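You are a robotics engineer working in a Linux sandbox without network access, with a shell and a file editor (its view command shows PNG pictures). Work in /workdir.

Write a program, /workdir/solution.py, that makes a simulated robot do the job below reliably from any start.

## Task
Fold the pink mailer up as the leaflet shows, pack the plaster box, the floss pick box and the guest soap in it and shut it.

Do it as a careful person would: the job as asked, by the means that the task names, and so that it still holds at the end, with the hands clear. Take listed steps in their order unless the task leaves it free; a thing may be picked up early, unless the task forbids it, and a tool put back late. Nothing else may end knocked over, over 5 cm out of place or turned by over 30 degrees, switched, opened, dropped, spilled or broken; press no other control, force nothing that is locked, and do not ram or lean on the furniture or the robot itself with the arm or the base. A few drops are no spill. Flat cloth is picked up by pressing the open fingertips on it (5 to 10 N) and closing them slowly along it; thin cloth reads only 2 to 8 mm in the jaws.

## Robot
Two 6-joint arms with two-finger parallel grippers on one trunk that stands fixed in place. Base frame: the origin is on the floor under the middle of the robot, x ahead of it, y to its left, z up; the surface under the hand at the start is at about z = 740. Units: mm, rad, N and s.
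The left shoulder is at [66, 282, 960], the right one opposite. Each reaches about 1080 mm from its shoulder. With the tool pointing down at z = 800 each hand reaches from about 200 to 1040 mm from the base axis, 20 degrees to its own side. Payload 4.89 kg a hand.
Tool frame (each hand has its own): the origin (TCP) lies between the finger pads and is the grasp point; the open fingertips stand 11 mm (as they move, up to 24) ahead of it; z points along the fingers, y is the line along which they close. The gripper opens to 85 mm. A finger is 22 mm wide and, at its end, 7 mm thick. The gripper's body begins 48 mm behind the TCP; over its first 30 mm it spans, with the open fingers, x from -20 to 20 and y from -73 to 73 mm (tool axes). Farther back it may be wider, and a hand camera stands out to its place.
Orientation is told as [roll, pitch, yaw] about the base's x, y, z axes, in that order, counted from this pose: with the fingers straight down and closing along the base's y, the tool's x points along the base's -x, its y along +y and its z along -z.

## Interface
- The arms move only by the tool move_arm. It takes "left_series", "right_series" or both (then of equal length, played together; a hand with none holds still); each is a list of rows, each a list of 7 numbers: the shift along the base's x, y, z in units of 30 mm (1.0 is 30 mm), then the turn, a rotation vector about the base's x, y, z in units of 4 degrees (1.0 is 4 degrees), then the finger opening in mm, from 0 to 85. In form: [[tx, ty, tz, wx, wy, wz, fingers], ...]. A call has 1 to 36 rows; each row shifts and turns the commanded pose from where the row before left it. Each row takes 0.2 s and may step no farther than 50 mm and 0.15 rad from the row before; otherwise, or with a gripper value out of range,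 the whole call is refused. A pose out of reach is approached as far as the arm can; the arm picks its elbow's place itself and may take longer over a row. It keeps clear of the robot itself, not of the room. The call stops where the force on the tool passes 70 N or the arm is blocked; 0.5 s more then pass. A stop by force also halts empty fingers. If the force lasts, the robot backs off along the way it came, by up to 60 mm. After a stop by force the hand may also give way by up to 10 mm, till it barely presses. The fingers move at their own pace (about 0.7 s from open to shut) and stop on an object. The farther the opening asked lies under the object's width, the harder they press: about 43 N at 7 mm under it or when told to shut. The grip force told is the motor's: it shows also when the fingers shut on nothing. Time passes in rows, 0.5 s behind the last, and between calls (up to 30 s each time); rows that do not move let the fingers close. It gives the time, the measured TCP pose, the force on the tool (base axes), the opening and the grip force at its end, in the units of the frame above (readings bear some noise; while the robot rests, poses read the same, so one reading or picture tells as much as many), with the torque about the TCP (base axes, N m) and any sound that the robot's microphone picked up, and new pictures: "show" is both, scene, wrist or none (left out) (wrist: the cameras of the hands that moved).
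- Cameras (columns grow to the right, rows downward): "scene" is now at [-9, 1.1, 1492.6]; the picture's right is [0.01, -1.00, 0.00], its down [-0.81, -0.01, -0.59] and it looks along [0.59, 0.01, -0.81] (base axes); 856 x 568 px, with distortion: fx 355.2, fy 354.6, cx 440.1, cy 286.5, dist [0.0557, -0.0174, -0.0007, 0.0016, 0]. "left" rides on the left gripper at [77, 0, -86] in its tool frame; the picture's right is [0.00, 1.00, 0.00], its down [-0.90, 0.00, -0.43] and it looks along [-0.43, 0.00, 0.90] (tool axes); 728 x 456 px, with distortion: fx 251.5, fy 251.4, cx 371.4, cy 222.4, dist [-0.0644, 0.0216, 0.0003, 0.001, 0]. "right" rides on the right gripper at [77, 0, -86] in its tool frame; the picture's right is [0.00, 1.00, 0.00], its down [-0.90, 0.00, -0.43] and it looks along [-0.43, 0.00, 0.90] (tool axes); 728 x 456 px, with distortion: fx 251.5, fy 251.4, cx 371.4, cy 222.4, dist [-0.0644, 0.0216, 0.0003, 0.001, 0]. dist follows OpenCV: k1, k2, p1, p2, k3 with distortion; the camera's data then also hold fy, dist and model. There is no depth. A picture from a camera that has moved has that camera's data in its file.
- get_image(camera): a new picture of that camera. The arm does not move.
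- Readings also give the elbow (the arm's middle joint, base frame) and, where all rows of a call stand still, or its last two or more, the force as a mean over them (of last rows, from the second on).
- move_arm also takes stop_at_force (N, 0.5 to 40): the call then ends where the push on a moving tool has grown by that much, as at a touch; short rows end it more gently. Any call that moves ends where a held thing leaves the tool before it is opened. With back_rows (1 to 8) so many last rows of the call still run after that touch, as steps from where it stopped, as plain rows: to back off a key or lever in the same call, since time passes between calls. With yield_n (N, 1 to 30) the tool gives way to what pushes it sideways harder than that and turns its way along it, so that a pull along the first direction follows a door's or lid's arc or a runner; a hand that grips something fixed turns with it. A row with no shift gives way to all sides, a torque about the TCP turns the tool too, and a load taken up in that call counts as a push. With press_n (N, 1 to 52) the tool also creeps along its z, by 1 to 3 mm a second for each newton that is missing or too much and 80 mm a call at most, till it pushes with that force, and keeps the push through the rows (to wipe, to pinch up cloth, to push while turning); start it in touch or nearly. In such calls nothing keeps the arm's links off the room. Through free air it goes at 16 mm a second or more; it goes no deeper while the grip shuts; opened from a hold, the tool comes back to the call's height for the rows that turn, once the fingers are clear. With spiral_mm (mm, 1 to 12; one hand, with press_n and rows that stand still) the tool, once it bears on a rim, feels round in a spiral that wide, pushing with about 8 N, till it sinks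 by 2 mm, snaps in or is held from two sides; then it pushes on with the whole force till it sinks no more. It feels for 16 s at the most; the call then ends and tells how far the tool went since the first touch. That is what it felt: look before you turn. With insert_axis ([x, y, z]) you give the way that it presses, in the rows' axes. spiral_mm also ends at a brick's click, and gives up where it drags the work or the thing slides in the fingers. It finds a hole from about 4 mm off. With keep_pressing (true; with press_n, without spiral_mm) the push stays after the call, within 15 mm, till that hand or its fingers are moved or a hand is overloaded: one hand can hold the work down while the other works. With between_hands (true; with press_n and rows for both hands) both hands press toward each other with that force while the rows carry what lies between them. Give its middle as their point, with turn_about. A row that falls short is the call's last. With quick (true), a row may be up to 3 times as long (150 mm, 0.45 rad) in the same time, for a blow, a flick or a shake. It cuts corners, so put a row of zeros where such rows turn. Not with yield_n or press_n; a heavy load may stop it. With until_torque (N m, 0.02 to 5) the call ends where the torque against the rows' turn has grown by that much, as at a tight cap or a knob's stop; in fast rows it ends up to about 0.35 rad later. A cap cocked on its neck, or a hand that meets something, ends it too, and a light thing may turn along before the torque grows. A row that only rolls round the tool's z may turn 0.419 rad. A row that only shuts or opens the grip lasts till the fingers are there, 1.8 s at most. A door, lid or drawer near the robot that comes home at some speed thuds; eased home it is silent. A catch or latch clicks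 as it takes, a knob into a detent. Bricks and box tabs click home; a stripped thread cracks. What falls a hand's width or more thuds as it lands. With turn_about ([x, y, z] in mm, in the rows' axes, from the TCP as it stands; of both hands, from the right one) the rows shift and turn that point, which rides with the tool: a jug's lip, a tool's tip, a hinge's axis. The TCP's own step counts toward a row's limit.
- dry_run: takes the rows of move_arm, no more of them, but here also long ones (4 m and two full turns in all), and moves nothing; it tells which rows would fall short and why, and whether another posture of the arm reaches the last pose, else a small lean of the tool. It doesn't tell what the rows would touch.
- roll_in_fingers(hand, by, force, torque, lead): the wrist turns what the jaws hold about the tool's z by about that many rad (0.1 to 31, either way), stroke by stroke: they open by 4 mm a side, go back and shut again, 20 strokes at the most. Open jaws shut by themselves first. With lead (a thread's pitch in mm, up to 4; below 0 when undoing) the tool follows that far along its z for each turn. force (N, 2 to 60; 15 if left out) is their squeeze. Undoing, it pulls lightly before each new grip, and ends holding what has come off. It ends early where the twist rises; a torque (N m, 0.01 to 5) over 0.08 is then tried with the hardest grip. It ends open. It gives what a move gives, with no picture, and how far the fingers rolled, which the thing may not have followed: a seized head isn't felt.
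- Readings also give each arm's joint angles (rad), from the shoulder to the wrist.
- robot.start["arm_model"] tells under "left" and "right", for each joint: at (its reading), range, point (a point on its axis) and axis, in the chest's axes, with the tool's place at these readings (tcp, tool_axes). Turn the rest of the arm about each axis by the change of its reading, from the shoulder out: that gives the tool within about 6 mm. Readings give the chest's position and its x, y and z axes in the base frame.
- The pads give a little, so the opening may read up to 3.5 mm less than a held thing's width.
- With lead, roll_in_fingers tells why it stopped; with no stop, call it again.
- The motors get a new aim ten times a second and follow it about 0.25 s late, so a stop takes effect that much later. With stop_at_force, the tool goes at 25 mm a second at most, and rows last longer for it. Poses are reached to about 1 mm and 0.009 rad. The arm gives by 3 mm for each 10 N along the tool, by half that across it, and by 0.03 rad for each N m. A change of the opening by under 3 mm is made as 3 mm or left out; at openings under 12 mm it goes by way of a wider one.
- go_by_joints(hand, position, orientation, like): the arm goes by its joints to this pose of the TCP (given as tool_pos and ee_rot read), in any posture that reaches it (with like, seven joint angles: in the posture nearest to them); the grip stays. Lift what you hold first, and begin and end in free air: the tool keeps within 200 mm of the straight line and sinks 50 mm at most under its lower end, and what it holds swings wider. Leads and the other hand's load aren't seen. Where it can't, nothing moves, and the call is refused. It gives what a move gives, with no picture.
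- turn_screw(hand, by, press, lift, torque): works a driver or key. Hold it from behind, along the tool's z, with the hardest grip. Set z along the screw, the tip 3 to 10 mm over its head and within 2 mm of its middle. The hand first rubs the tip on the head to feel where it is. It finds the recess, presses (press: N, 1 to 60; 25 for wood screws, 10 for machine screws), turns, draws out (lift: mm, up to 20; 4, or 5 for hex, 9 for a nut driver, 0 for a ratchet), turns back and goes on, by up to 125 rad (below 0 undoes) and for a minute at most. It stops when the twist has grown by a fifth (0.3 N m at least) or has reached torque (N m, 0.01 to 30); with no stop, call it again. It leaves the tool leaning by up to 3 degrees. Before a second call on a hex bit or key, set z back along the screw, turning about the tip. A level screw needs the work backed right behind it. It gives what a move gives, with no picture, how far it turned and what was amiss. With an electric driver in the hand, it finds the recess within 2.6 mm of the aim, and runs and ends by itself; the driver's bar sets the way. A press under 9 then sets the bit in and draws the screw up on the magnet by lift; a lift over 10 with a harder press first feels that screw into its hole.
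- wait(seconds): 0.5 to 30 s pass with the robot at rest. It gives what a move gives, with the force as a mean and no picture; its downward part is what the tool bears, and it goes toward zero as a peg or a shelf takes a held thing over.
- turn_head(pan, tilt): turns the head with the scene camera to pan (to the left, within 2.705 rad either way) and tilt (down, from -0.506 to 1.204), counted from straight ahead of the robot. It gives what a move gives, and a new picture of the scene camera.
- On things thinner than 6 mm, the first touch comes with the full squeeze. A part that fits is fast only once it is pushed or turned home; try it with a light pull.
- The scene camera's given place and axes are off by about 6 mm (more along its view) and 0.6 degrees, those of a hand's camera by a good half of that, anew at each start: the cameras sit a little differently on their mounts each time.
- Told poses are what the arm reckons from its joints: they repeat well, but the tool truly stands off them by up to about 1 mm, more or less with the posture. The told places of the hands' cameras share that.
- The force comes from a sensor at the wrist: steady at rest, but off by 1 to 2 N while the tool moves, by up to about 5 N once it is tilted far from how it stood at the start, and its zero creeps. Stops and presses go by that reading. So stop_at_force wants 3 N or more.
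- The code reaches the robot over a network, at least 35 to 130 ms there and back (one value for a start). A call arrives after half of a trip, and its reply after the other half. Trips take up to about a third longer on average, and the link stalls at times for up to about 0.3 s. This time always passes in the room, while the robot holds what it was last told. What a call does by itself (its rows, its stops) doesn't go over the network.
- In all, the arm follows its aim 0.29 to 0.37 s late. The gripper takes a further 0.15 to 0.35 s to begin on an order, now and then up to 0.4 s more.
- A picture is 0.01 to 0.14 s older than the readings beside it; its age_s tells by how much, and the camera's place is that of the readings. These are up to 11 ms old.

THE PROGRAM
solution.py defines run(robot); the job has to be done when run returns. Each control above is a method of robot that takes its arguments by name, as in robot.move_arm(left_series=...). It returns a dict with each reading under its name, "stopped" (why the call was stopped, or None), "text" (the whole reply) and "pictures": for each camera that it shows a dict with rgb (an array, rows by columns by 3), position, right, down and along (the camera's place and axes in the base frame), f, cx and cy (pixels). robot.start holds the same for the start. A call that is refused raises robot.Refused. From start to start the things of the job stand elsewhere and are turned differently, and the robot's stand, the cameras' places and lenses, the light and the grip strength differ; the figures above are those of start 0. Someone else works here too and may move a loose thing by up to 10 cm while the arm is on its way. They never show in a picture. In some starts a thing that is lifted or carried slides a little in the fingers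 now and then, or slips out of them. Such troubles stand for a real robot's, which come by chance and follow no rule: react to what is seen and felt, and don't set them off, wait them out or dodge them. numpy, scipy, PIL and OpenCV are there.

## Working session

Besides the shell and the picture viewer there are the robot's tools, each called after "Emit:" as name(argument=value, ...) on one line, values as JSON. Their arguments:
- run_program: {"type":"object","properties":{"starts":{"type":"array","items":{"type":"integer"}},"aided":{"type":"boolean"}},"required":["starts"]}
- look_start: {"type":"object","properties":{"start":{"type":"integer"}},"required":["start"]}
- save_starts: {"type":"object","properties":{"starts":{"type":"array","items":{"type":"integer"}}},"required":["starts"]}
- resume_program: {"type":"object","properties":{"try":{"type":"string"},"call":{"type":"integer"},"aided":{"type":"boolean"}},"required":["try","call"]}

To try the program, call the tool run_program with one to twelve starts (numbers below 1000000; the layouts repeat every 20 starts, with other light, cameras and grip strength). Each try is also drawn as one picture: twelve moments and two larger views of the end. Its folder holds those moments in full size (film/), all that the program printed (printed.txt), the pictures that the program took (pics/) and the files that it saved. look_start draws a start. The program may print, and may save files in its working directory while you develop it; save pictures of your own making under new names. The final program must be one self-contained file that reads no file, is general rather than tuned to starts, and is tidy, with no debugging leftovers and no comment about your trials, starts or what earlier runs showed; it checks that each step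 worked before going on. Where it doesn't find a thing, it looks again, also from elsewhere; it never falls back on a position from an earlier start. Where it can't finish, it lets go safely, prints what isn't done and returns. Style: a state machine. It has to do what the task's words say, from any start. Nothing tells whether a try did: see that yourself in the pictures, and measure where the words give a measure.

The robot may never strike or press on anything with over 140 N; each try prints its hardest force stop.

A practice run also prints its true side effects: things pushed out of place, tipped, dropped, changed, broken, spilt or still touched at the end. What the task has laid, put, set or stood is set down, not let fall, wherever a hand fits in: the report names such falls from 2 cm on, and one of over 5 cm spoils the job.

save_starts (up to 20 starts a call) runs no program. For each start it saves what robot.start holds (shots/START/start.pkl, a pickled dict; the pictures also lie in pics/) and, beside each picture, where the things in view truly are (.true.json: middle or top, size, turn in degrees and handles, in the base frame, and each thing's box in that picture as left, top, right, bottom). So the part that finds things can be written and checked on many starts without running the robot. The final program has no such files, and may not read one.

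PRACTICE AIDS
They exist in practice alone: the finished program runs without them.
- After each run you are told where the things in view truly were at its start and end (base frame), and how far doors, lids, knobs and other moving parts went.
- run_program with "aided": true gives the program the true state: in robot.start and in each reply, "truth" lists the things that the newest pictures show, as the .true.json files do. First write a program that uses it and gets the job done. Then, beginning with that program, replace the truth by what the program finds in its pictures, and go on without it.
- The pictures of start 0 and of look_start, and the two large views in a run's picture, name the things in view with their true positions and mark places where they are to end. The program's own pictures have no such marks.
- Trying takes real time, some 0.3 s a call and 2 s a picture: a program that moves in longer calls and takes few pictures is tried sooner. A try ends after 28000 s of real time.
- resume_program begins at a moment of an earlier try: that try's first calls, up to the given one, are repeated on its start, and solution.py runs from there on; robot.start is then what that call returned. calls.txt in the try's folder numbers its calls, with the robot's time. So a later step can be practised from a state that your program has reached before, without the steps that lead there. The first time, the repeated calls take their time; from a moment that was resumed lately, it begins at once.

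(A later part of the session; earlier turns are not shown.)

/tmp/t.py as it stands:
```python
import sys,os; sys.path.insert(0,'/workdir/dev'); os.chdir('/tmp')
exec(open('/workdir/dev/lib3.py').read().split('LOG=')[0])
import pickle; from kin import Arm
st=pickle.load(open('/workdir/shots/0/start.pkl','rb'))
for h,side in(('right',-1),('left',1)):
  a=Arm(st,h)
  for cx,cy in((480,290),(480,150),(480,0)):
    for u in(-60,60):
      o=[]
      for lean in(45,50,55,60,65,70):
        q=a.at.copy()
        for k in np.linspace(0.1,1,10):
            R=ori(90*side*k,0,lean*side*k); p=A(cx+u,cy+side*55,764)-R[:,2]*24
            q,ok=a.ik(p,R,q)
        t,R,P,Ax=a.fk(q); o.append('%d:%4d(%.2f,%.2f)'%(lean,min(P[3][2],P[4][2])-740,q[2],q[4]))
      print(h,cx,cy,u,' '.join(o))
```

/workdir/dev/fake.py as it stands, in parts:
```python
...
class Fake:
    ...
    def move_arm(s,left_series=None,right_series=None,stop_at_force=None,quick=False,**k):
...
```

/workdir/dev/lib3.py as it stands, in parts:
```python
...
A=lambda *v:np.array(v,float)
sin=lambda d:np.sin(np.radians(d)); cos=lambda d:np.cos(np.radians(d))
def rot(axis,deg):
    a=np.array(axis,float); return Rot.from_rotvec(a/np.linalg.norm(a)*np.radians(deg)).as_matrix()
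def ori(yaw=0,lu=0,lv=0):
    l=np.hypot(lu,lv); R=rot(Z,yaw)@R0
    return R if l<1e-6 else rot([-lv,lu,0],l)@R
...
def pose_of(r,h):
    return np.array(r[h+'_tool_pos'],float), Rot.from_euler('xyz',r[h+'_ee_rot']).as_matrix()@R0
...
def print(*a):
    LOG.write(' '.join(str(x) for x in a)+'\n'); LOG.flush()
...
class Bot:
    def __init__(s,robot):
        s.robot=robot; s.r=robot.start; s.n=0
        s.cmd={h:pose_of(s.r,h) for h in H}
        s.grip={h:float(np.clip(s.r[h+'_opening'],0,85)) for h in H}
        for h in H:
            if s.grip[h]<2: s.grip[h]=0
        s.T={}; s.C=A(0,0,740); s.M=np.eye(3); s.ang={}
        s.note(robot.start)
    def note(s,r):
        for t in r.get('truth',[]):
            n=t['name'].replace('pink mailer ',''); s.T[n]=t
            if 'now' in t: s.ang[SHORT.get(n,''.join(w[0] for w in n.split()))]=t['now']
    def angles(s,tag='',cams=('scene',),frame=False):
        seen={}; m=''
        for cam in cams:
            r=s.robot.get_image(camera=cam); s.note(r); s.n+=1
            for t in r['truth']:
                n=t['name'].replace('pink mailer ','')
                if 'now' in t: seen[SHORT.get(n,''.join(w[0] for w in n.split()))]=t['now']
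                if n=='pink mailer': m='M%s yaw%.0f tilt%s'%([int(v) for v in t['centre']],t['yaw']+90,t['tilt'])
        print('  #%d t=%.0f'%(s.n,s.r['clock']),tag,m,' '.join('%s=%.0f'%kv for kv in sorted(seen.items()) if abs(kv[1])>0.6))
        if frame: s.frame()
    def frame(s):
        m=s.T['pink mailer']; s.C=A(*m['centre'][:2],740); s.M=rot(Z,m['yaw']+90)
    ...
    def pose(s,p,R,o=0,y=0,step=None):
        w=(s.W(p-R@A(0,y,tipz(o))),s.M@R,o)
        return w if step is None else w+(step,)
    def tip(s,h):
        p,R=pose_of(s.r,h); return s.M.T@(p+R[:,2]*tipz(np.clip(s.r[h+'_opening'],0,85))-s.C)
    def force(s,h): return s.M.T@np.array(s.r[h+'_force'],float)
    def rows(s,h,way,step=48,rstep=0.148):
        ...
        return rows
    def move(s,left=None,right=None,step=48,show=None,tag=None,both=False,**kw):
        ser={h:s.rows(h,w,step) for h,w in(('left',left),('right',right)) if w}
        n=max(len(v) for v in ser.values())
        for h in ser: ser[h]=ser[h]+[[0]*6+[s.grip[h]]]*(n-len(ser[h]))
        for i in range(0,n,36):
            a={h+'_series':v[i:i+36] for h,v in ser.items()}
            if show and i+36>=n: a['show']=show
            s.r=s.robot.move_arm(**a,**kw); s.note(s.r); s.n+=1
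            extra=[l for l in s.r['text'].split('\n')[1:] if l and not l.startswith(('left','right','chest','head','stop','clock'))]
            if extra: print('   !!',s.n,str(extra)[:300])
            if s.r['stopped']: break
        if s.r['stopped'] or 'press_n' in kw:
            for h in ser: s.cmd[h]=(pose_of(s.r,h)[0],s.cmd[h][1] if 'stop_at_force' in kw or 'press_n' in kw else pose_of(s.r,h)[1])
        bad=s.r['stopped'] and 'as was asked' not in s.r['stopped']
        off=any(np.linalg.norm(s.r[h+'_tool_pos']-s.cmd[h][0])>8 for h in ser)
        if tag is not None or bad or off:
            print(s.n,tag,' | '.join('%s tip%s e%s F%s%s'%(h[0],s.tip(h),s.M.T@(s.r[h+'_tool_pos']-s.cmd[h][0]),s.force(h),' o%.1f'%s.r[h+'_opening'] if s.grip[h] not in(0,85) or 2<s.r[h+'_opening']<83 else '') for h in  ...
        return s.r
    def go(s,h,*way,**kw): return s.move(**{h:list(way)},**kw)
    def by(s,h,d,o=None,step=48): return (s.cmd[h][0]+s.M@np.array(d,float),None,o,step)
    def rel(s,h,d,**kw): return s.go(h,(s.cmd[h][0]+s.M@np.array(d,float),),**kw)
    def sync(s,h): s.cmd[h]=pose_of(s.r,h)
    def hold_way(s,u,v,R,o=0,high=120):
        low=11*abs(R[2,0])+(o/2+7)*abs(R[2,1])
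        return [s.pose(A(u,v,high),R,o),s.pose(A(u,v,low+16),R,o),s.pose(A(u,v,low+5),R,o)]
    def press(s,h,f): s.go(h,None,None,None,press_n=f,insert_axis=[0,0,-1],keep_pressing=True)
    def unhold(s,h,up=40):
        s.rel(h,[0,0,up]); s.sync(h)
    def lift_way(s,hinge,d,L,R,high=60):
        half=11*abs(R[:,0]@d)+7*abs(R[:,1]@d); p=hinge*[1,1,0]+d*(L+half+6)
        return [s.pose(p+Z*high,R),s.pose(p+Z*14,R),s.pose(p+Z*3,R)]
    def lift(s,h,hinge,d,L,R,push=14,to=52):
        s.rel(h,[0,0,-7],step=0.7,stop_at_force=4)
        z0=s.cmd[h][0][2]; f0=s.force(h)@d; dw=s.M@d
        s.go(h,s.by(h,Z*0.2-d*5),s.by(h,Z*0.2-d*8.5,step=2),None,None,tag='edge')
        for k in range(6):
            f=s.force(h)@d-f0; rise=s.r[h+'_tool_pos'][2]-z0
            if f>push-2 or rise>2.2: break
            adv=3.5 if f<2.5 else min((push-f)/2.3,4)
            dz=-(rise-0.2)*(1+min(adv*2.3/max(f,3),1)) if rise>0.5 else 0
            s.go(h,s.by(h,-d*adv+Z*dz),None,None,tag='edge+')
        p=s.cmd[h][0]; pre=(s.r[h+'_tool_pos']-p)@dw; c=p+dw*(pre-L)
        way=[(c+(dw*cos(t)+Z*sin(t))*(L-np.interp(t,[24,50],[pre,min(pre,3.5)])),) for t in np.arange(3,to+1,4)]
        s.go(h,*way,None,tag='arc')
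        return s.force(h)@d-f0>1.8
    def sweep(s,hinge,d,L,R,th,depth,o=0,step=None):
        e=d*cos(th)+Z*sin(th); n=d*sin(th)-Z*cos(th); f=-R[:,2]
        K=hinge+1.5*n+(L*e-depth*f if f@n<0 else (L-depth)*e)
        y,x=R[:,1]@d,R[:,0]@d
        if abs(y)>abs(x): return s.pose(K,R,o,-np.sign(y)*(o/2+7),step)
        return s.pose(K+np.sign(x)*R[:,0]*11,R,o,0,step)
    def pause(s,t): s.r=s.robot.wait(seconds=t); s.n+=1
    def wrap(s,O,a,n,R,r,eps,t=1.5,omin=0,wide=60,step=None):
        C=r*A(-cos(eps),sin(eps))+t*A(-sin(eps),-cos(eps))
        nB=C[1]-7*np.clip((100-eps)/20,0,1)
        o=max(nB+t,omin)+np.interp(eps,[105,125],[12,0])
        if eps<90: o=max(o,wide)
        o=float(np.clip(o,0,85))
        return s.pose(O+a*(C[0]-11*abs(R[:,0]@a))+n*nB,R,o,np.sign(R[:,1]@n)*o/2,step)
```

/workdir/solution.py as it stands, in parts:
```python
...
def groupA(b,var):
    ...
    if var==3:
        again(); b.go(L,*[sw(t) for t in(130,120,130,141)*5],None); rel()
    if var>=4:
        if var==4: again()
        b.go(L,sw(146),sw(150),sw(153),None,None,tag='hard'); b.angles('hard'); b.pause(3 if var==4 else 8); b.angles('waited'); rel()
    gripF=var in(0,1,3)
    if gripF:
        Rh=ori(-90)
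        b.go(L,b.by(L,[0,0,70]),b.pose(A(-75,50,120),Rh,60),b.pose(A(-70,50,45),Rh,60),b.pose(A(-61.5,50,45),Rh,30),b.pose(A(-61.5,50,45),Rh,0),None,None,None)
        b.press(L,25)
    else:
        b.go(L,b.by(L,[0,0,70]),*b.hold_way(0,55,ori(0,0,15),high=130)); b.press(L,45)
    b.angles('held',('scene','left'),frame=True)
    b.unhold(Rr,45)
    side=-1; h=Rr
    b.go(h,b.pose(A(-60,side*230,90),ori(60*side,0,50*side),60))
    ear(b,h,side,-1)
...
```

View /tmp/a.png

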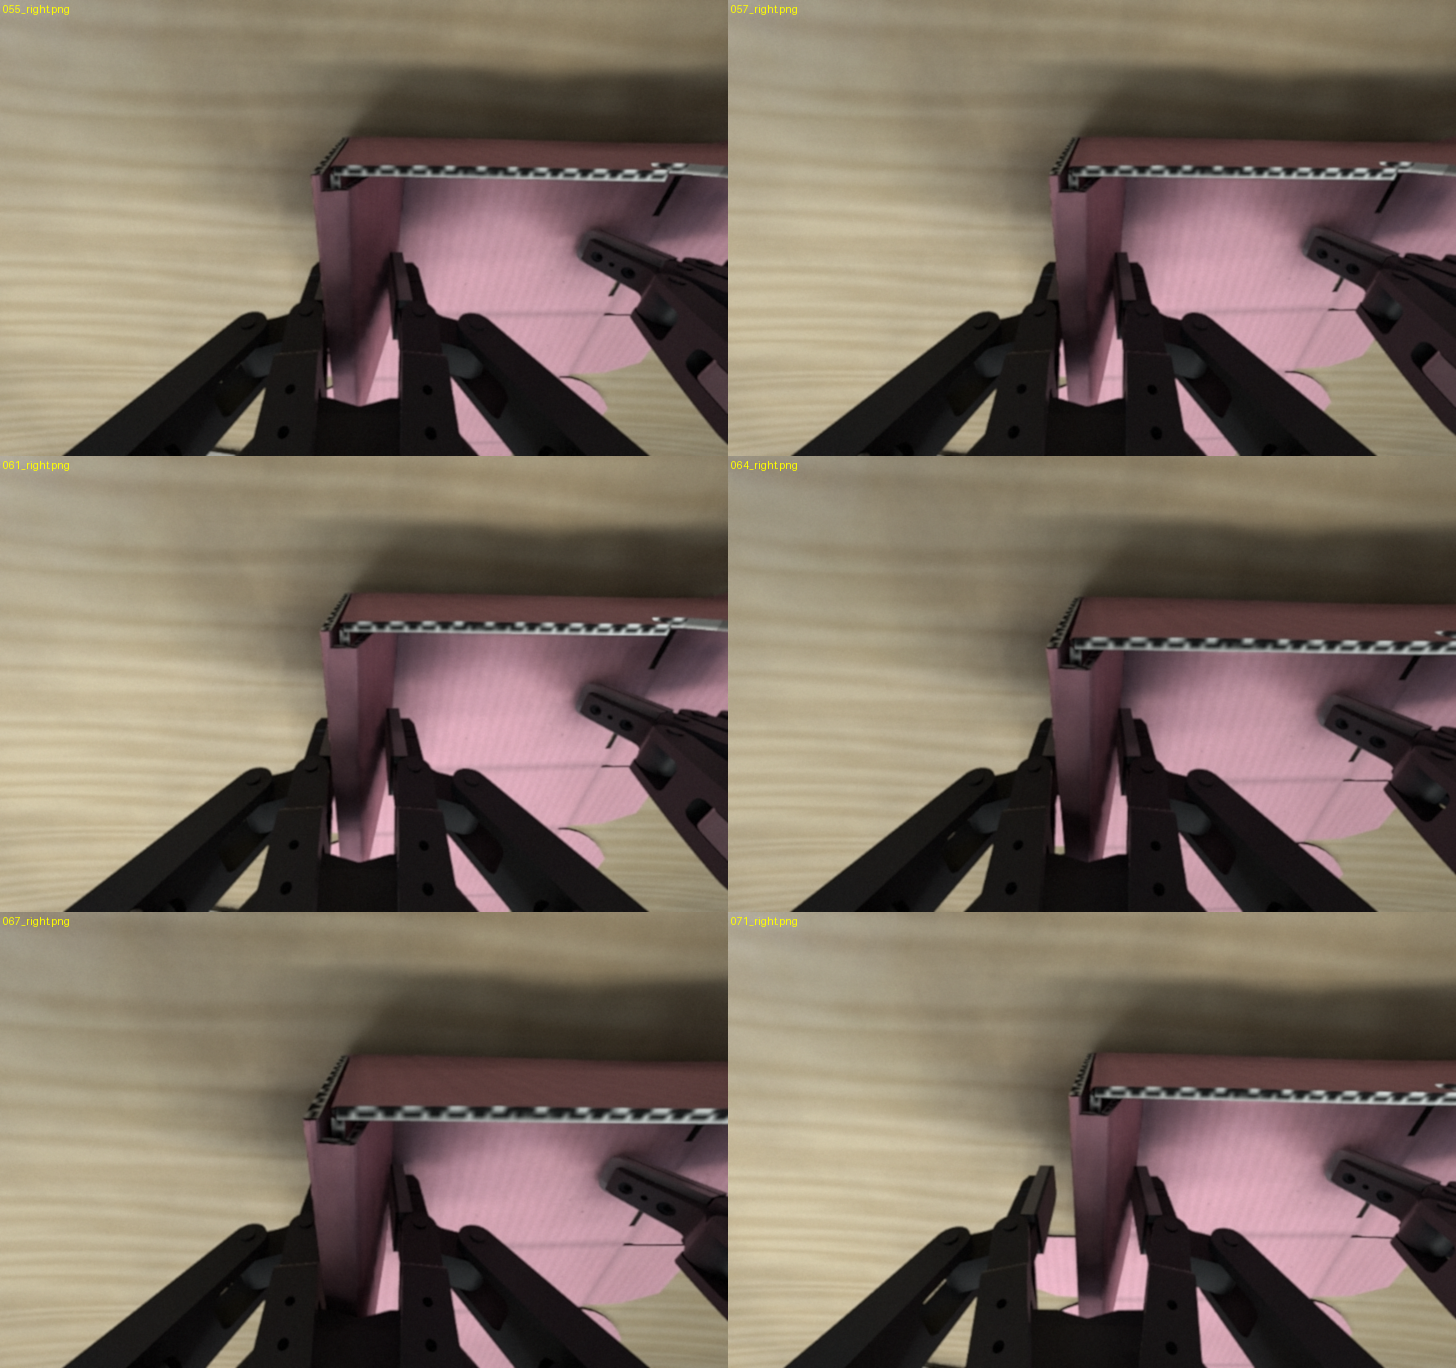

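```bash
cd /workdir && for s in 0 20 40 60; do echo "== $s"; grep -A16 'roll 90' runs/014_start$s/log.txt | cut -c1-170 | sed 's/M\[.*tilt0//' | head -17; done; python3 - <<'E'
import json,glob
for f in sorted(glob.glob('/workdir/runs/014_start20/pics/*.json'))[-3:]: print(f, open(f).read()[:300])
E
cat runs/014_start20/printed.txt | head -30
```

```text
== 0
45 roll 90 r tip[  0.  -84.9  86. ] e[0.  0.5 0.7] F[ 0.8 -0.3  1.6] o54.0 
  #46 t=78 roll 90  F=90 lfe=-1 rfe=90 riw=85 row=81 rwt=14
47 roll 136 r tip[ -0.2 -77.6  44.5] e[-0.2  0.3  0.6] F[-0.8 -0.3  1.9] o44.1 
  #48 t=80 roll 136  F=90 lfe=-1 rfe=90 riw=124 row=89 rwt=13
49 roll 170 r tip[  1.3 -88.1  23.9] e[0. 0. 0.] F[ 0.6  1.9 -0.6] o21.3 stopped in row 5 (right hand): the held thing left the tool; the commanded pose is now the measur
  #50 t=82 roll 170  F=90 lfe=-1 rfe=90 riw=130 row=90 rwt=36
51 pinch l tip[-61.1  50.7  42.8] e[ 1.6  0.6 -1.5] F[-1.6  1.9 23.9] o3.2 | r tip[  0.7 -94.4  20. ] e[0.7 1.2 2.8] F[0.1 3.7 3.9] o9.1 
  #53 t=84 pinch  F=90 lfe=-1 rfe=90 riw=124 row=90 rwt=56
54 deeper r tip[  0.7 -94.5  19.8] e[ 0.7  1.1 14.6] F[-4.6 -2.4 26.9] o9.1 
  #56 t=86 deeper  F=90 lfe=-1 rfe=90 riw=122 row=90 rwt=57
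57 loose r tip[ -0.  -94.9  12.1] e[-0.1  0.5  0.6] F[0.4 1.7 0. ] o22.0 
  #59 t=88 loose  F=90 lfe=-1 rfe=90 riw=120 row=90 rwt=54
60 palm r tip[  0.2 -94.5  11. ] e[0. 0. 0.] F[0.5 1.8 2.6] o22.0 touch
  #62 t=91 palm  F=90 lfe=-1 rfe=90 riw=109 row=90 rwt=66
63 open r tip[  0.4 -95.1  35.6] e[ 0.1 -0.6 -2. ] F[ 0.3  1.  -0.4] o40.1 
  #65 t=93 open  F=90 lfe=-1 rfe=90 riw=110 row=89 rwt=51
== 20
43 roll 90 r tip[  0.2 -79.9  86.4] e[0.3 0.4 0.6] F[ 0.3 -0.7  2.8] o63.9 
  #44 t=76 roll 90  F=90 lfe=-1 rfe=90 riw=65 row=90 rwt=24
45 roll 136 r tip[  0.4 -75.6  41.3] e[0.5 0.6 0.7] F[1.2 1.2 1.3] o48.3 
  #46 t=77 roll 136  F=90 lfe=-1 rfe=90 riw=114 row=89 rwt=21
47 roll 170 r tip[  0.7 -87.6  21.5] e[0. 0. 0.] F[2.  3.3 0.4] o21.1 stopped in row 5 (right hand): the held thing left the tool; the commanded pose is now the measured 
  #48 t=80 roll 170  F=90 lfe=-1 rfe=90 riw=130 row=90 rwt=36
49 pinch l tip[-60.2  52.1  44. ] e[ 1.5  1.3 -0.4] F[-3.  3. 25.] o3.1 | r tip[  0.  -94.5  17.9] e[-0.   1.   0.7] F[1.3 6.7 0.8] o9.2 
  #51 t=81 pinch  F=90 lfe=-1 rfe=90 riw=124 row=90 rwt=56
52 deeper r tip[  0.  -94.6  17.8] e[-0.1  0.9 12.6] F[-4.3  0.2 25.5] o9.2 
  #54 t=83 deeper  F=90 lfe=-1 rfe=90 riw=122 row=90 rwt=58
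55 loose r tip[ -0.4 -95.7  11. ] e[-0.5 -0.3 -0.5] F[-0.3  1.2 -0.3] o22.1 
  #57 t=85 loose  F=90 lfe=-1 rfe=90 riw=122 row=90 rwt=53
58 palm r tip[ -0.1 -95.2   9.5] e[0. 0. 0.] F[-0.4  1.3  2.2] o22.1 touch
  #60 t=87 palm  F=90 lfe=-1 rfe=90 riw=109 row=90 rwt=66
61 open r tip[  0.2 -95.6  34.5] e[ 0.3 -0.4 -1.6] F[ 0.2  1.2 -0.3] o40.1 
  #63 t=90 open  F=90 lfe=-1 rfe=90 riw=110 row=89 rwt=50
== 40
43 roll 90 r tip[ -0.7 -85.5  85.7] e[-0.8 -0.1  0.5] F[-1.  -0.5  2.1] o53.6 
  #44 t=90 roll 90  F=84 lfe=-1 rfe=89 riw=82 row=82 rwt=16
45 roll 136 r tip[ -0.4 -77.6  44.7] e[-0.5  0.3  0.7] F[-0.4 -0.2  1.9] o44.8 
  #46 t=92 roll 136  F=84 lfe=-1 rfe=89 riw=121 row=89 rwt=14
47 roll 170 r tip[ -0.1 -88.6  21.7] e[0. 0. 0.] F[-1.1  2.1  1.8] o21.6 stopped in row 5 (right hand): the held thing left the tool; the commanded pose is now the measur
  #48 t=94 roll 170  F=84 lfe=-1 rfe=90 riw=127 row=90 rwt=39
49 pinch l tip[ 1.3 55.4  2. ] e[1.6 0.7 0. ] F[-7.2 -0.1 44.5] | r tip[ -0.4 -94.9  18.4] e[-0.3  0.7  1.2] F[-1.3  5.   2.3] o9.2 
  #51 t=96 pinch  F=84 lfe=-1 rfe=90 riw=124 row=90 rwt=56
52 deeper r tip[ -0.4 -94.9  18.2] e[-0.3  0.7 13. ] F[-6.9 -4.2 25.9] o9.2 
  #54 t=98 deeper  F=84 lfe=-1 rfe=90 riw=122 row=90 rwt=57
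55 loose r tip[ -0.  -95.7  11.7] e[-0.1 -0.3  0.2] F[-0.6  1.1  0.4] o22.0 
  #57 t=100 loose  F=84 lfe=-1 rfe=90 riw=121 row=90 rwt=54
58 palm r tip[  0.3 -94.1   9.5] e[0. 0. 0.] F[-1.2  0.4  3.8] o22.0 touch
  #60 t=103 palm  F=84 lfe=-1 rfe=90 riw=107 row=90 rwt=67
61 open r tip[ -0.5 -95.4  34.7] e[-0.9 -1.2 -1.4] F[ 0.3  1.  -0.1] o40.0 
  #63 t=105 open  F=84 lfe=-1 rfe=89 riw=108 row=89 rwt=52
== 60
43 roll 90 r tip[  0.2 -80.   86.4] e[0.1 0.3 0.6] F[ 0.3 -1.8  2.4] o63.6 
  #44 t=77 roll 90  F=90 lfe=-1 rfe=93 riw=59 row=90 rwt=30
45 roll 136 r tip[  0.6 -76.   40.1] e[ 0.5  0.4 -0.1] F[ 0.9 -0.7  1.3] o46.0 
  #46 t=79 roll 136  F=90 lfe=-1 rfe=94 riw=108 row=90 rwt=30
47 roll 170 r tip[  0.2 -88.7  19.6] e[0. 0. 0.] F[0.1 1.1 0.1] o22.8 stopped in row 5 (right hand): the held thing left the tool; the commanded pose is now the measured 
  #48 t=81 roll 170  F=90 lfe=-1 rfe=90 riw=128 row=90 rwt=39
49 pinch l tip[-60.3  51.4  43.4] e[ 1.4  0.7 -0.7] F[-3.9  0.7 23.9] o3.2 | r tip[  0.2 -94.3  19. ] e[0.2 1.2 1.8] F[1.1 4.6 2. ] o9.2 
  #51 t=83 pinch  F=90 lfe=-1 rfe=90 riw=123 row=90 rwt=57
52 deeper r tip[  0.2 -94.3  18.7] e[ 0.2  1.2 13.5] F[-4.1 -1.8 25.9] o9.2 
  #54 t=85 deeper  F=90 lfe=-1 rfe=90 riw=121 row=90 rwt=59
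55 loose r tip[ -0.2 -95.4  11.3] e[-0.2  0.1 -0.2] F[-0.8  1.   0.4] o22.4 
  #57 t=87 loose  F=90 lfe=-1 rfe=90 riw=120 row=90 rwt=55
58 palm r tip[  0.3 -94.4   9.8] e[0. 0. 0.] F[-0.5 -0.8  2.3] o22.0 touch
  #60 t=90 palm  F=90 lfe=-1 rfe=90 riw=108 row=90 rwt=67
61 open r tip[ -0.2 -95.4  35.2] e[-0.5 -0.7 -1.2] F[-1.   1.1 -0.4] o40.4 
  #63 t=92 open  F=90 lfe=-1 rfe=90 riw=108 row=89 rwt=53
/workdir/runs/014_start20/pics/070_left.json {"position": [453.3, 439.9, 895.8], "right": [1.0, 0.0037, 0.0005], "down": [0.0031, -0.9049, 0.4255], "along": [0.0021, -0.4255, -0.9049], "f": 251.5, "cx": 371.4, "cy": 222.4, "fy": 251.4, "dist": [-0.0644, 0.0216, 0.0003, 0.001, 0], "model": "radial", "age_s": 0.022}
/workdir/runs/014_start20/pics/072_right.json {"position": [439.2, 215.6, 882.1], "right": [-0.0209, 0.9998, 0.0052], "down": [0.9012, 0.0166, 0.433], "along": [0.4329, 0.0138, -0.9014], "f": 251.5, "cx": 371.4, "cy": 222.4, "fy": 251.4, "dist": [-0.0644, 0.0216, 0.0003, 0.001, 0], "model": "radial", "age_s": 0.03}
/workdir/runs/014_start20/pics/073_left.json {"position": [453.4, 439.9, 895.7], "right": [1.0, 0.0035, 0.0002], "down": [0.003, -0.9049, 0.4255], "along": [0.0017, -0.4255, -0.9049], "f": 251.5, "cx": 371.4, "cy": 222.4, "fy": 251.4, "dist": [-0.0644, 0.0216, 0.0003, 0.001, 0], "model": "radial", "age_s": 0.046}
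```

```bash
cd /workdir
python3 - <<'E'
s=open('/workdir/dev/lib3.py').read()
a=s.index('    def move(s,left'); b=s.index('    def go(s,h')
s=s[:a]+'''    def move(s,left=None,right=None,step=48,show=None,tag=None,both=False,**kw):
        st={h:s.cmd[h] for h in H}
        ser={h:s.rows(h,w,step) for h,w in(('left',left),('right',right)) if w}
        n=max(len(v) for v in ser.values())
        for h in ser: ser[h]=ser[h]+[[0]*6+[s.grip[h]]]*(n-len(ser[h]))
        i=0
        while i<n:
            a={h+'_series':v[i:i+36] for h,v in ser.items()}
            if show and i+36>=n: a['show']=show
            s.r=s.robot.move_arm(**a,**kw); s.note(s.r); s.n+=1
            extra=[l for l in s.r['text'].split('\\n')[1:] if l and not l.startswith(('left','right','chest','head','stop','clock'))]
            if extra: print('   !!',s.n,str(extra)[:300])
            why=s.r['stopped']
            if why and 'held thing left' in why and not kw:
                k=min(n-1,i+int(why.split('row ')[1].split()[0])-1); print('   (left tool, row %d of %d)'%(k+1,n))
                for h in ser:
                    p,R=st[h]
                    for row in ser[h][:k+1]: p=p+A(*row[:3])*30; R=Rot.from_rotvec(np.radians(A(*row[3:6])*4)).as_matrix()@R
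                    end,g=s.cmd[h],s.grip[h]; s.sync(h); st[h]=s.cmd[h]
                    ser[h]=s.rows(h,[(p,R,ser[h][k][6])])+ser[h][k+1:]; s.cmd[h],s.grip[h]=end,g
                n=max(len(v) for v in ser.values()); i=0
                for h in ser: ser[h]=ser[h]+[[0]*6+[s.grip[h]]]*(n-len(ser[h]))
                continue
            if why: break
            i+=36
        if s.r['stopped'] or 'press_n' in kw:
            for h in ser: s.cmd[h]=(pose_of(s.r,h)[0],s.cmd[h][1] if 'stop_at_force' in kw or 'press_n' in kw else pose_of(s.r,h)[1])
        bad=s.r['stopped'] and 'as was asked' not in s.r['stopped']
        off=any(np.linalg.norm(s.r[h+'_tool_pos']-s.cmd[h][0])>8 for h in ser) and tag!=''
        if tag or bad or off:
            print(s.n,tag,' | '.join('%s tip%s e%s F%s%s'%(h[0],s.tip(h),s.M.T@(s.r[h+'_tool_pos']-s.cmd[h][0]),s.force(h),' o%.1f'%s.r[h+'_opening'] if s.grip[h] not in(0,85) or 2<s.r[h+'_opening']<83 else '') for h in (H if both else ser)),s.r['stopped'][:120] if bad else 'touch' if s.r['stopped'] else '')
        return s.r
'''+s[b:]
s=s.replace("s.rel(h,[0,0,up]); s.sync(h)","s.rel(h,[0,0,up],tag=''); s.sync(h)")
s=s.replace(",None,None,tag='edge')",",None,None)").replace(",None,None,tag='edge+')",",None,None)")
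s=s.replace("""' '.join('%s=%.0f'%kv for kv in sorted(seen.items()) if abs(kv[1])>0.6))""","""' '.join('%s=%.0f'%kv for kv in sorted(seen.items()) if abs(kv[1]-s.last.get(kv[0],0))>1.2 or kv[0] in s.watch))
        s.last.update({k:v for k,v in seen.items() if abs(v-s.last.get(k,0))>1.2})""")
s=s.replace("s.ang={}","s.ang={}; s.last={}; s.watch=()")
s=s.replace("m='M%s yaw%.0f tilt%s'%([int(v) for v in t['centre']],t['yaw']+90,t['tilt'])","m='M%d,%d,%.0f%s'%(*t['centre'][:2],t['yaw']+90,' tilt%s'%t['tilt'] if t['tilt'] else '')")
open('/workdir/dev/lib4.py','w').write(s)
E
cat > dev/e15.py <<'E'
L,Rr='left','right'
def lifts(b):
    Rl=ori(0); hF=A(-61.5,-35,1.5); hT=A(258,-35,1.5)
    b.move(right=b.hold_way(30,-45,ori(0,0,-30),high=150),left=[b.pose(A(-156,-35,200),Rl)]+b.lift_way(hF,-X,77.5,Rl))
    b.press(Rr,52)
    for k in range(3):
        if k: b.go(L,*b.lift_way(hF,-X,77.5,Rl,70))
        if b.lift(L,hF,-X,77.5,Rl,18+2*k): break
    b.go(L,b.by(L,[-45,0,0]),b.pose(A(-150,60,110),Rl),b.pose(A(60,130,110),Rl),b.pose(A(300,40,90),Rl))
    b.angles('front lifted',('scene','left'),frame=True)
    for k in range(3):
        b.go(L,*b.lift_way(hT,X,71,Rl,70))
        if b.lift(L,hT,X,71,Rl,13+3*k,60): break
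    b.go(L,b.by(L,[45,0,0]))
    b.unhold(Rr,50)
    b.go(Rr,*b.hold_way(0,-160,ori(0,0,-42),high=70))
    b.press(Rr,45)
    b.angles('lifted',('scene','left'),frame=True)
def back(b,to,t):
    Rl=ori(0); hB=A(61.5,-60,1.5)
    p1=lambda t:b.sweep(hB,X,np.interp(t,[7,30],[257,260]),Rl,t,np.interp(t,[7,30,150],[26,30,18]))
    b.go(L,b.pose(A(348,-60,50),Rl),b.pose(A(345,-60,6),Rl),*[p1(t) for t in (7,9,12,16,21,27,34,42,50,58,66,74,82,90,98,106,114,122,130,136)],None); b.angles('back 1')
    hB=A(61.5,0,1.5)
    bk=lambda t:b.sweep(hB,X,62,ori(-90,np.interp(t,[70,130],[45,20])),t,0,step=20)
    b.go(L,*[p1(t) for t in range(126,65,-11)],b.pose(A(230,0,260),Rl),b.pose(A(240,0,200),ori(-90,15)),b.pose(A(200,0,110),ori(-90,40)),*[bk(t) for t in list(range(45,136,10))+[141,146,to]],None,tag='back 2')
    b.pause(t); b.angles('waited')
    b.go(L,*[bk(t) for t in (125,105,85,70)],b.pose(A(170,90,130),ori(-90,30)),b.pose(A(130,230,170),ori(-60,10)),b.pose(A(-60,200,150),Rl),b.pose(A(-168,-40,90),Rl))
    b.angles('back rest',('scene','left'),frame=True)
def front(b,to,t):
    Rl=ori(0); hF=A(-61.5,-70,1.5)
    sw=lambda t:b.sweep(hF,-X,77.5,Rl,t,16)
    b.go(L,b.pose(A(-168,-70,50),Rl),b.pose(A(-168,-70,8),Rl),*[sw(t) for t in list(range(16,130,10))+[134,141,to]],None,tag='front over')
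    b.pause(t); b.angles('waited')
    b.go(L,*[sw(t) for t in(125,105,85,72)],b.pose(A(-105,-50,120),Rl),*b.hold_way(0,55,ori(0,0,15),high=130)); b.press(L,45)
    b.angles('front rest',('scene','left'),frame=True)
def ear(b,h,side,sg,to,w=20):
    def at(g,r=42):
        R=rot(Z,side*sg*np.interp(g,[70,150],[0,15]))@ori(90*side,0,57*side)
        e=side*Y*cos(g)-sg*X*sin(g); m=sg*X*cos(g)+side*Y*sin(g)
        return b.pose(A(sg*63.5,side*95,w)+r*e+m*(1.5+7*abs(R[:,1]@m)+11*abs(R[:,0]@m)),R)
    p=at(-32,46)
    b.go(h,(p[0]+b.M@A(0,side*52,14),p[1],0),p,*[at(g) for g in np.linspace(-16,to,13)],None,None,None,tag='ear'); b.angles('ear in',(h,))
    p=at(100)
    b.go(h,at(135),p,(p[0]+b.M@A(0,side*85,20),p[1],0))
    b.angles('ear rest',(h,),frame=True)
def side_wall(b,h,side,var):
    R=ori(0); d=side*Y; hI=A(0,side*178.5,1.5); hO=A(0,side*98.5,1.5); n=h[0]
    b.go(h,b.pose(A(0,side*250,90),ori(45*side,0,35*side)),*b.lift_way(hI,d,79.5,R,60))
    for k in range(2):
        if k: b.go(h,*b.lift_way(hI,d,79.5,R,70))
        if b.lift(h,hI,d,79.5,R,11+3*k,56): break
    b.angles('side lifted',(h,),frame=True)
    way=[b.by(h,d*30),b.pose(A(0,side*285,45),ori(0,0,20*side)),b.pose(A(0,side*278,8),ori(0,0,35*side))]
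    for t in (9,12,16,21,27,34,42,50,58,66,74,82,88):
        way.append(b.sweep(hO,d,156,ori(0,0,side*max(0,35*(1-(t-9)/60))),t,np.interp(t,[9,16,60,88],[15,24,26,38]),np.interp(t,[50,82],[0,50])))
    b.go(h,*way,tag='side up'); b.angles('side up',(h,'scene'),frame=True)
    O=A(0,side*95.5,78.5)
    wr=lambda e:b.wrap(O,-Z,-d,R,np.interp(e,[70,180],[38,62]),e,t=4.5,wide=50)
    b.go(h,*[wr(e) for e in range(15,91,12)],*[wr(e) for e in range(96,137,8)],tag='roll 136'); b.angles('roll 136',(h,))
    b.watch=(n+'iw',n+'wt',n+'ow')
    b.go(h,*[wr(e) for e in range(144,170,8)],b.pose(O-Z*61,R,14),None,tag='roll 170'); b.angles('roll 170',(h,))
    if var!=1:
        b.go(h,b.by(h,Z*0,0),None,None,None,tag='pinch'); b.angles('pinch',(h,))
        p=b.cmd[h][0].copy(); p[:2]=b.r[h+'_tool_pos'][:2]
        b.go(h,(p,None,(12,0,10,9,13,11)[var]),None,None,None,tag='loose'); b.angles('loose',(h,))
    else: b.go(h,b.by(h,Z*0,11),None,None)
    b.go(h,None,None,None,None,press_n=(45,45,45,52,25,35)[var],insert_axis=[0,0,-1],keep_pressing=True,tag='palm'); b.angles('palm',(h,))
    b.go(h,b.by(h,Z*0,0),None,None,None,None,press_n=45,insert_axis=[0,0,-1],keep_pressing=True,tag='shut'); b.angles('shut',(h,))
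    b.pause(2)
    b.go(h,b.by(h,Z*0,45),None,None,b.by(h,Z*30),None,tag=''); b.sync(h); b.angles('open',(h,),frame=True)
    ok=b.ang.get(n+'iw',0)+b.ang.get(n+'wt',0)>175
    if not ok:
        b.go(h,b.pose(O-Z*61,R,30),b.pose(O-Z*61,R,0),None,None,None,b.pose(O-Z*61,R,9),None,None,None,None)
        b.go(h,None,None,None,None,press_n=52,insert_axis=[0,0,-1],keep_pressing=True,tag='palm2'); b.angles('palm2',(h,))
        b.pause(6)
        b.go(h,b.by(h,Z*0,45),None,None,b.by(h,Z*30),None,tag=''); b.sync(h); b.angles('open2',(h,),frame=True)
        ok=b.ang.get(n+'iw',0)+b.ang.get(n+'wt',0)>175
    b.watch=()
    return ok
def ridge(b,h,side,f=40):
    R=ori(90*side,0,25*side); p=A(-18,side*100,80)-6*R[:,0]
    b.go(h,b.pose(p+A(0,side*45,50),R,56),b.pose(p+Z*18,R,56),b.pose(p+Z*5,R,56))
    b.go(h,None,None,None,press_n=f,insert_axis=[0,0,-1],keep_pressing=True,tag='ridge')
dirn=lambda a:A(-sin(a),0,cos(a)); nrm=lambda a:A(cos(a),0,sin(a))
def flap(b,h,yaw,v,to,hold):
    C=A(61.5,v,198); o=14
    def at(f,o=o,up=0):
        t=np.interp(f,[30,100],[0,25]); R=ori(yaw,-t); ax=dirn(t); back=nrm(t)
        T=C+71*dirn(f)+1.5*nrm(f)
        hh=14/np.tan(np.radians(f-t)) if f-t<90 else 21/np.tan(np.radians(f-t))
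        return b.pose(T+back*5-ax*(hh-up),R,o,0,25)
    b.go(h,at(30,50,60),at(30,50,2),at(30),None,None,*[at(f) for f in range(38,95,8)],tag='flap 94'); b.angles('flap 94',(h,'scene'))
    b.go(h,*[at(f) for f in np.linspace(102,to,5)],None,tag='flap over'); b.angles('flap over',(h,'scene'))
    if hold: b.pause(hold)
    b.go(h,*[at(f) for f in (110,90,70)],at(60,14,40)); b.angles('flap rest',(h,'scene'),frame=True)
def wing(b,h,side,to):
    Re=ori(90*side,0,72*side); O=A(61.5,side*87,122)
    wr=lambda e,r=48,**k:b.wrap(O,-side*Y,-X,Re,r,e,omin=8,**k)
    p=wr(-25,50)
    b.go(h,b.pose(A(60,side*215,230),ori(90*side,0,35*side),60),(p[0]+b.M@A(0,side*60,15),p[1],p[2]),p,*[wr(e) for e in range(-12,80,13)],tag='wing 79'); b.angles('wing 79',(h,'scene'))
    b.go(h,*[wr(e) for e in np.linspace(92,to,7)],None,tag='wing in'); b.angles('wing in',(h,'scene'))
    p=wr(95,42)
    b.go(h,wr(140),wr(115,45),p,(p[0]+b.M@A(0,side*85,30),p[1],p[2]))
    b.angles('wing rest',(h,'scene'),frame=True)
def straddle(b,yaw,v,lam,phi,d=47,wide=None,up=0):
    t=np.interp(lam,[0,55],[0,20]); R=ori(yaw,-t); back=nrm(t); HL=A(61.5,v,78.5)
    B=HL+119.5*dirn(lam)+d*dirn(lam+phi)+1.5*nrm(lam+phi)
    o=((HL+1.5*nrm(lam)-B)@nrm(lam))/(back@nrm(lam)); Apt=B+back*o
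    if wide: return b.pose(Apt-back*wide/2,R,wide,0,20)
    if lam+phi-t<90: B=B+back*7*(90-lam-phi+t)/30
    o+=np.interp(phi,[85,105],[10,0])
    return b.pose(B+back*o/2+dirn(t)*up,R,float(o),0,20)
def close(b,h,yaw,v,phi):
    st=lambda l,f,**k:straddle(b,yaw,v,l,f,**k)
    b.go(h,b.pose(A(0,v+150*np.sign(yaw),300),ori(yaw),60),st(0,62,up=50,d=52),*[st(0,f,d=np.interp(f,[70,110],[52,47])) for f in (62,72,82,92,102,phi)],None,tag='straddle'); b.angles('straddle',(h,'scene'))
    b.go(h,*[st(l,phi) for l in range(6,49,6)],None,tag='lid 48'); b.angles('lid 48',(h,'scene'))
    b.go(h,*[st(l,phi) for l in (52,56,60,63)],None,tag='lid 63'); b.angles('lid 63',(h,'scene'))
    R=ori(yaw,-20); HL=A(61.5,v,78.5)
    push=lambda l,a:b.pose(HL+a*dirn(l)+1.5*nrm(l)-nrm(20)*42.5,R,85,0,12)
    b.go(h,st(63,phi,wide=85),None,None,*[push(l,np.interp(l,[63,85],[76,100])) for l in (67,72,77,82,86,89)],None,tag='lid 89'); b.angles('lid 89',(h,'scene'))
    b.go(h,b.by(h,-Z*8,step=2),None,None,None,tag='home'); b.angles('home',(h,'scene'))
    b.go(h,b.by(h,Z*20,step=8),b.by(h,Z*60)); b.angles('let go',(h,'scene'))
def run(robot):
    b=Bot(robot); b.frame(); var=START//20%6
    lifts(b); back(b,(150,153,156)[var%3],(4,6)[var//3]); front(b,(146,149,152)[var%3],(4,6)[var//3])
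    b.unhold(Rr,45)
    b.go(Rr,b.pose(A(60,-230,70),ori(-60,0,-50)))
    to=(160,150)[var%2]
    ear(b,Rr,-1,1,to); ear(b,Rr,-1,-1,to)
    if not side_wall(b,Rr,-1,var): return
    b.go(Rr,b.pose(A(0,-95.5,17),ori(0),30),b.pose(A(0,-95.5,17),ori(0),14),None); b.press(Rr,20)
    b.go(Rr,b.by(Rr,Z*0,0),None,None,None,press_n=45,insert_axis=[0,0,-1],keep_pressing=True,tag='hold')
    b.unhold(L,45)
    b.go(L,b.pose(A(0,75,110),ori(0,0,15)),b.pose(A(0,230,100),ori(0,0,30)),b.pose(A(60,240,70),ori(60,0,50))); b.angles('left',('left','scene'),frame=True)
    ear(b,L,1,1,to); ear(b,L,1,-1,to)
    if not side_wall(b,L,1,var): return
    b.go(L,b.pose(A(-10,110,130),ori(0),45),b.pose(A(-20,190,150),ori(20,0,15),45)); ridge(b,L,1)
    b.go(Rr,b.by(Rr,Z*0,45),None,None,b.by(Rr,Z*110),tag=''); b.sync(Rr)
    b.go(Rr,b.pose(A(-30,-140,290),ori(-40),45)); b.angles('boxed',(Rr,'scene'),frame=True)
    flap(b,Rr,-90,-30,(130,140)[var%2],(0,0,2)[var%3])
    wing(b,Rr,-1,(170,175,178)[var%3])
    ridge(b,Rr,-1); b.unhold(L,40)
    b.go(L,b.pose(A(-20,220,160),ori(90,0,30),60)); b.angles('swap',(L,'scene'),frame=True)
    wing(b,L,1,(170,175,178)[var%3])
    close(b,L,90,15,(113,116)[var//3])
    b.unhold(Rr,40); b.pause(3); b.angles('end',(L,'scene'))
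E
cat dev/lib4.py dev/e15.py > solution.py
python3 - <<'E'
s=open('/workdir/solution.py').read().replace("    return ok\n","    return True\n")
open('/tmp/t.py','w').write(s)
E
python3 dev/fake.py /tmp/t.py 0 | cut -c1-260
```

```text
call 128 ['near cam-cam'] {'right': ([504.0, 281.0, 923.0], [0.94, 0.8, 1.13, 2.2, 1.92, 2.47])}
call 161 ['near cam-cam'] {'left': ([481.0, 326.0, 882.0], [-0.12, -0.03, 2.47, 2.75, 1.54, 1.46])}
call 164 ['near cam-cam'] {'left': ([479.0, 326.0, 854.0], [-0.12, 0.07, 2.54, 2.95, 1.53, 1.46])}
calls 179 time 257
```

```bash
cd /workdir && python3 - <<'E'
s=open('dev/e15.py').read()
s=s.replace("R=ori(90*side,0,25*side); p=A(-18,side*100,80)-6*R[:,0]","R=ori(-90*side,0,25*side); p=A(-18,side*100,80)+6*R[:,0]")
s=s.replace("b.pose(A(-20,190,150),ori(20,0,15),45)); ridge","b.pose(A(-30,190,150),ori(-20,0,15),45)); ridge")
s=s.replace("    ridge(b,Rr,-1); b.unhold(L,40)","    b.go(Rr,b.pose(A(-30,-220,150),ori(0,0,-30),56)); ridge(b,Rr,-1); b.unhold(L,40)")
s=s.replace("b.go(L,b.pose(A(-20,220,160),ori(90,0,30),60))","b.go(L,b.pose(A(-30,220,150),ori(0,0,30),60),b.pose(A(-20,230,160),ori(90,0,30),60))")
open('dev/e15.py','w').write(s)
E
cat dev/lib4.py dev/e15.py > solution.py
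python3 - <<'E'
s=open('/workdir/solution.py').read().replace("    return ok\n","    return True\n")
open('/tmp/t.py','w').write(s)
E
python3 dev/fake.py /tmp/t.py 0 | cut -c1-260
```

```text
calls 180 time 264
```

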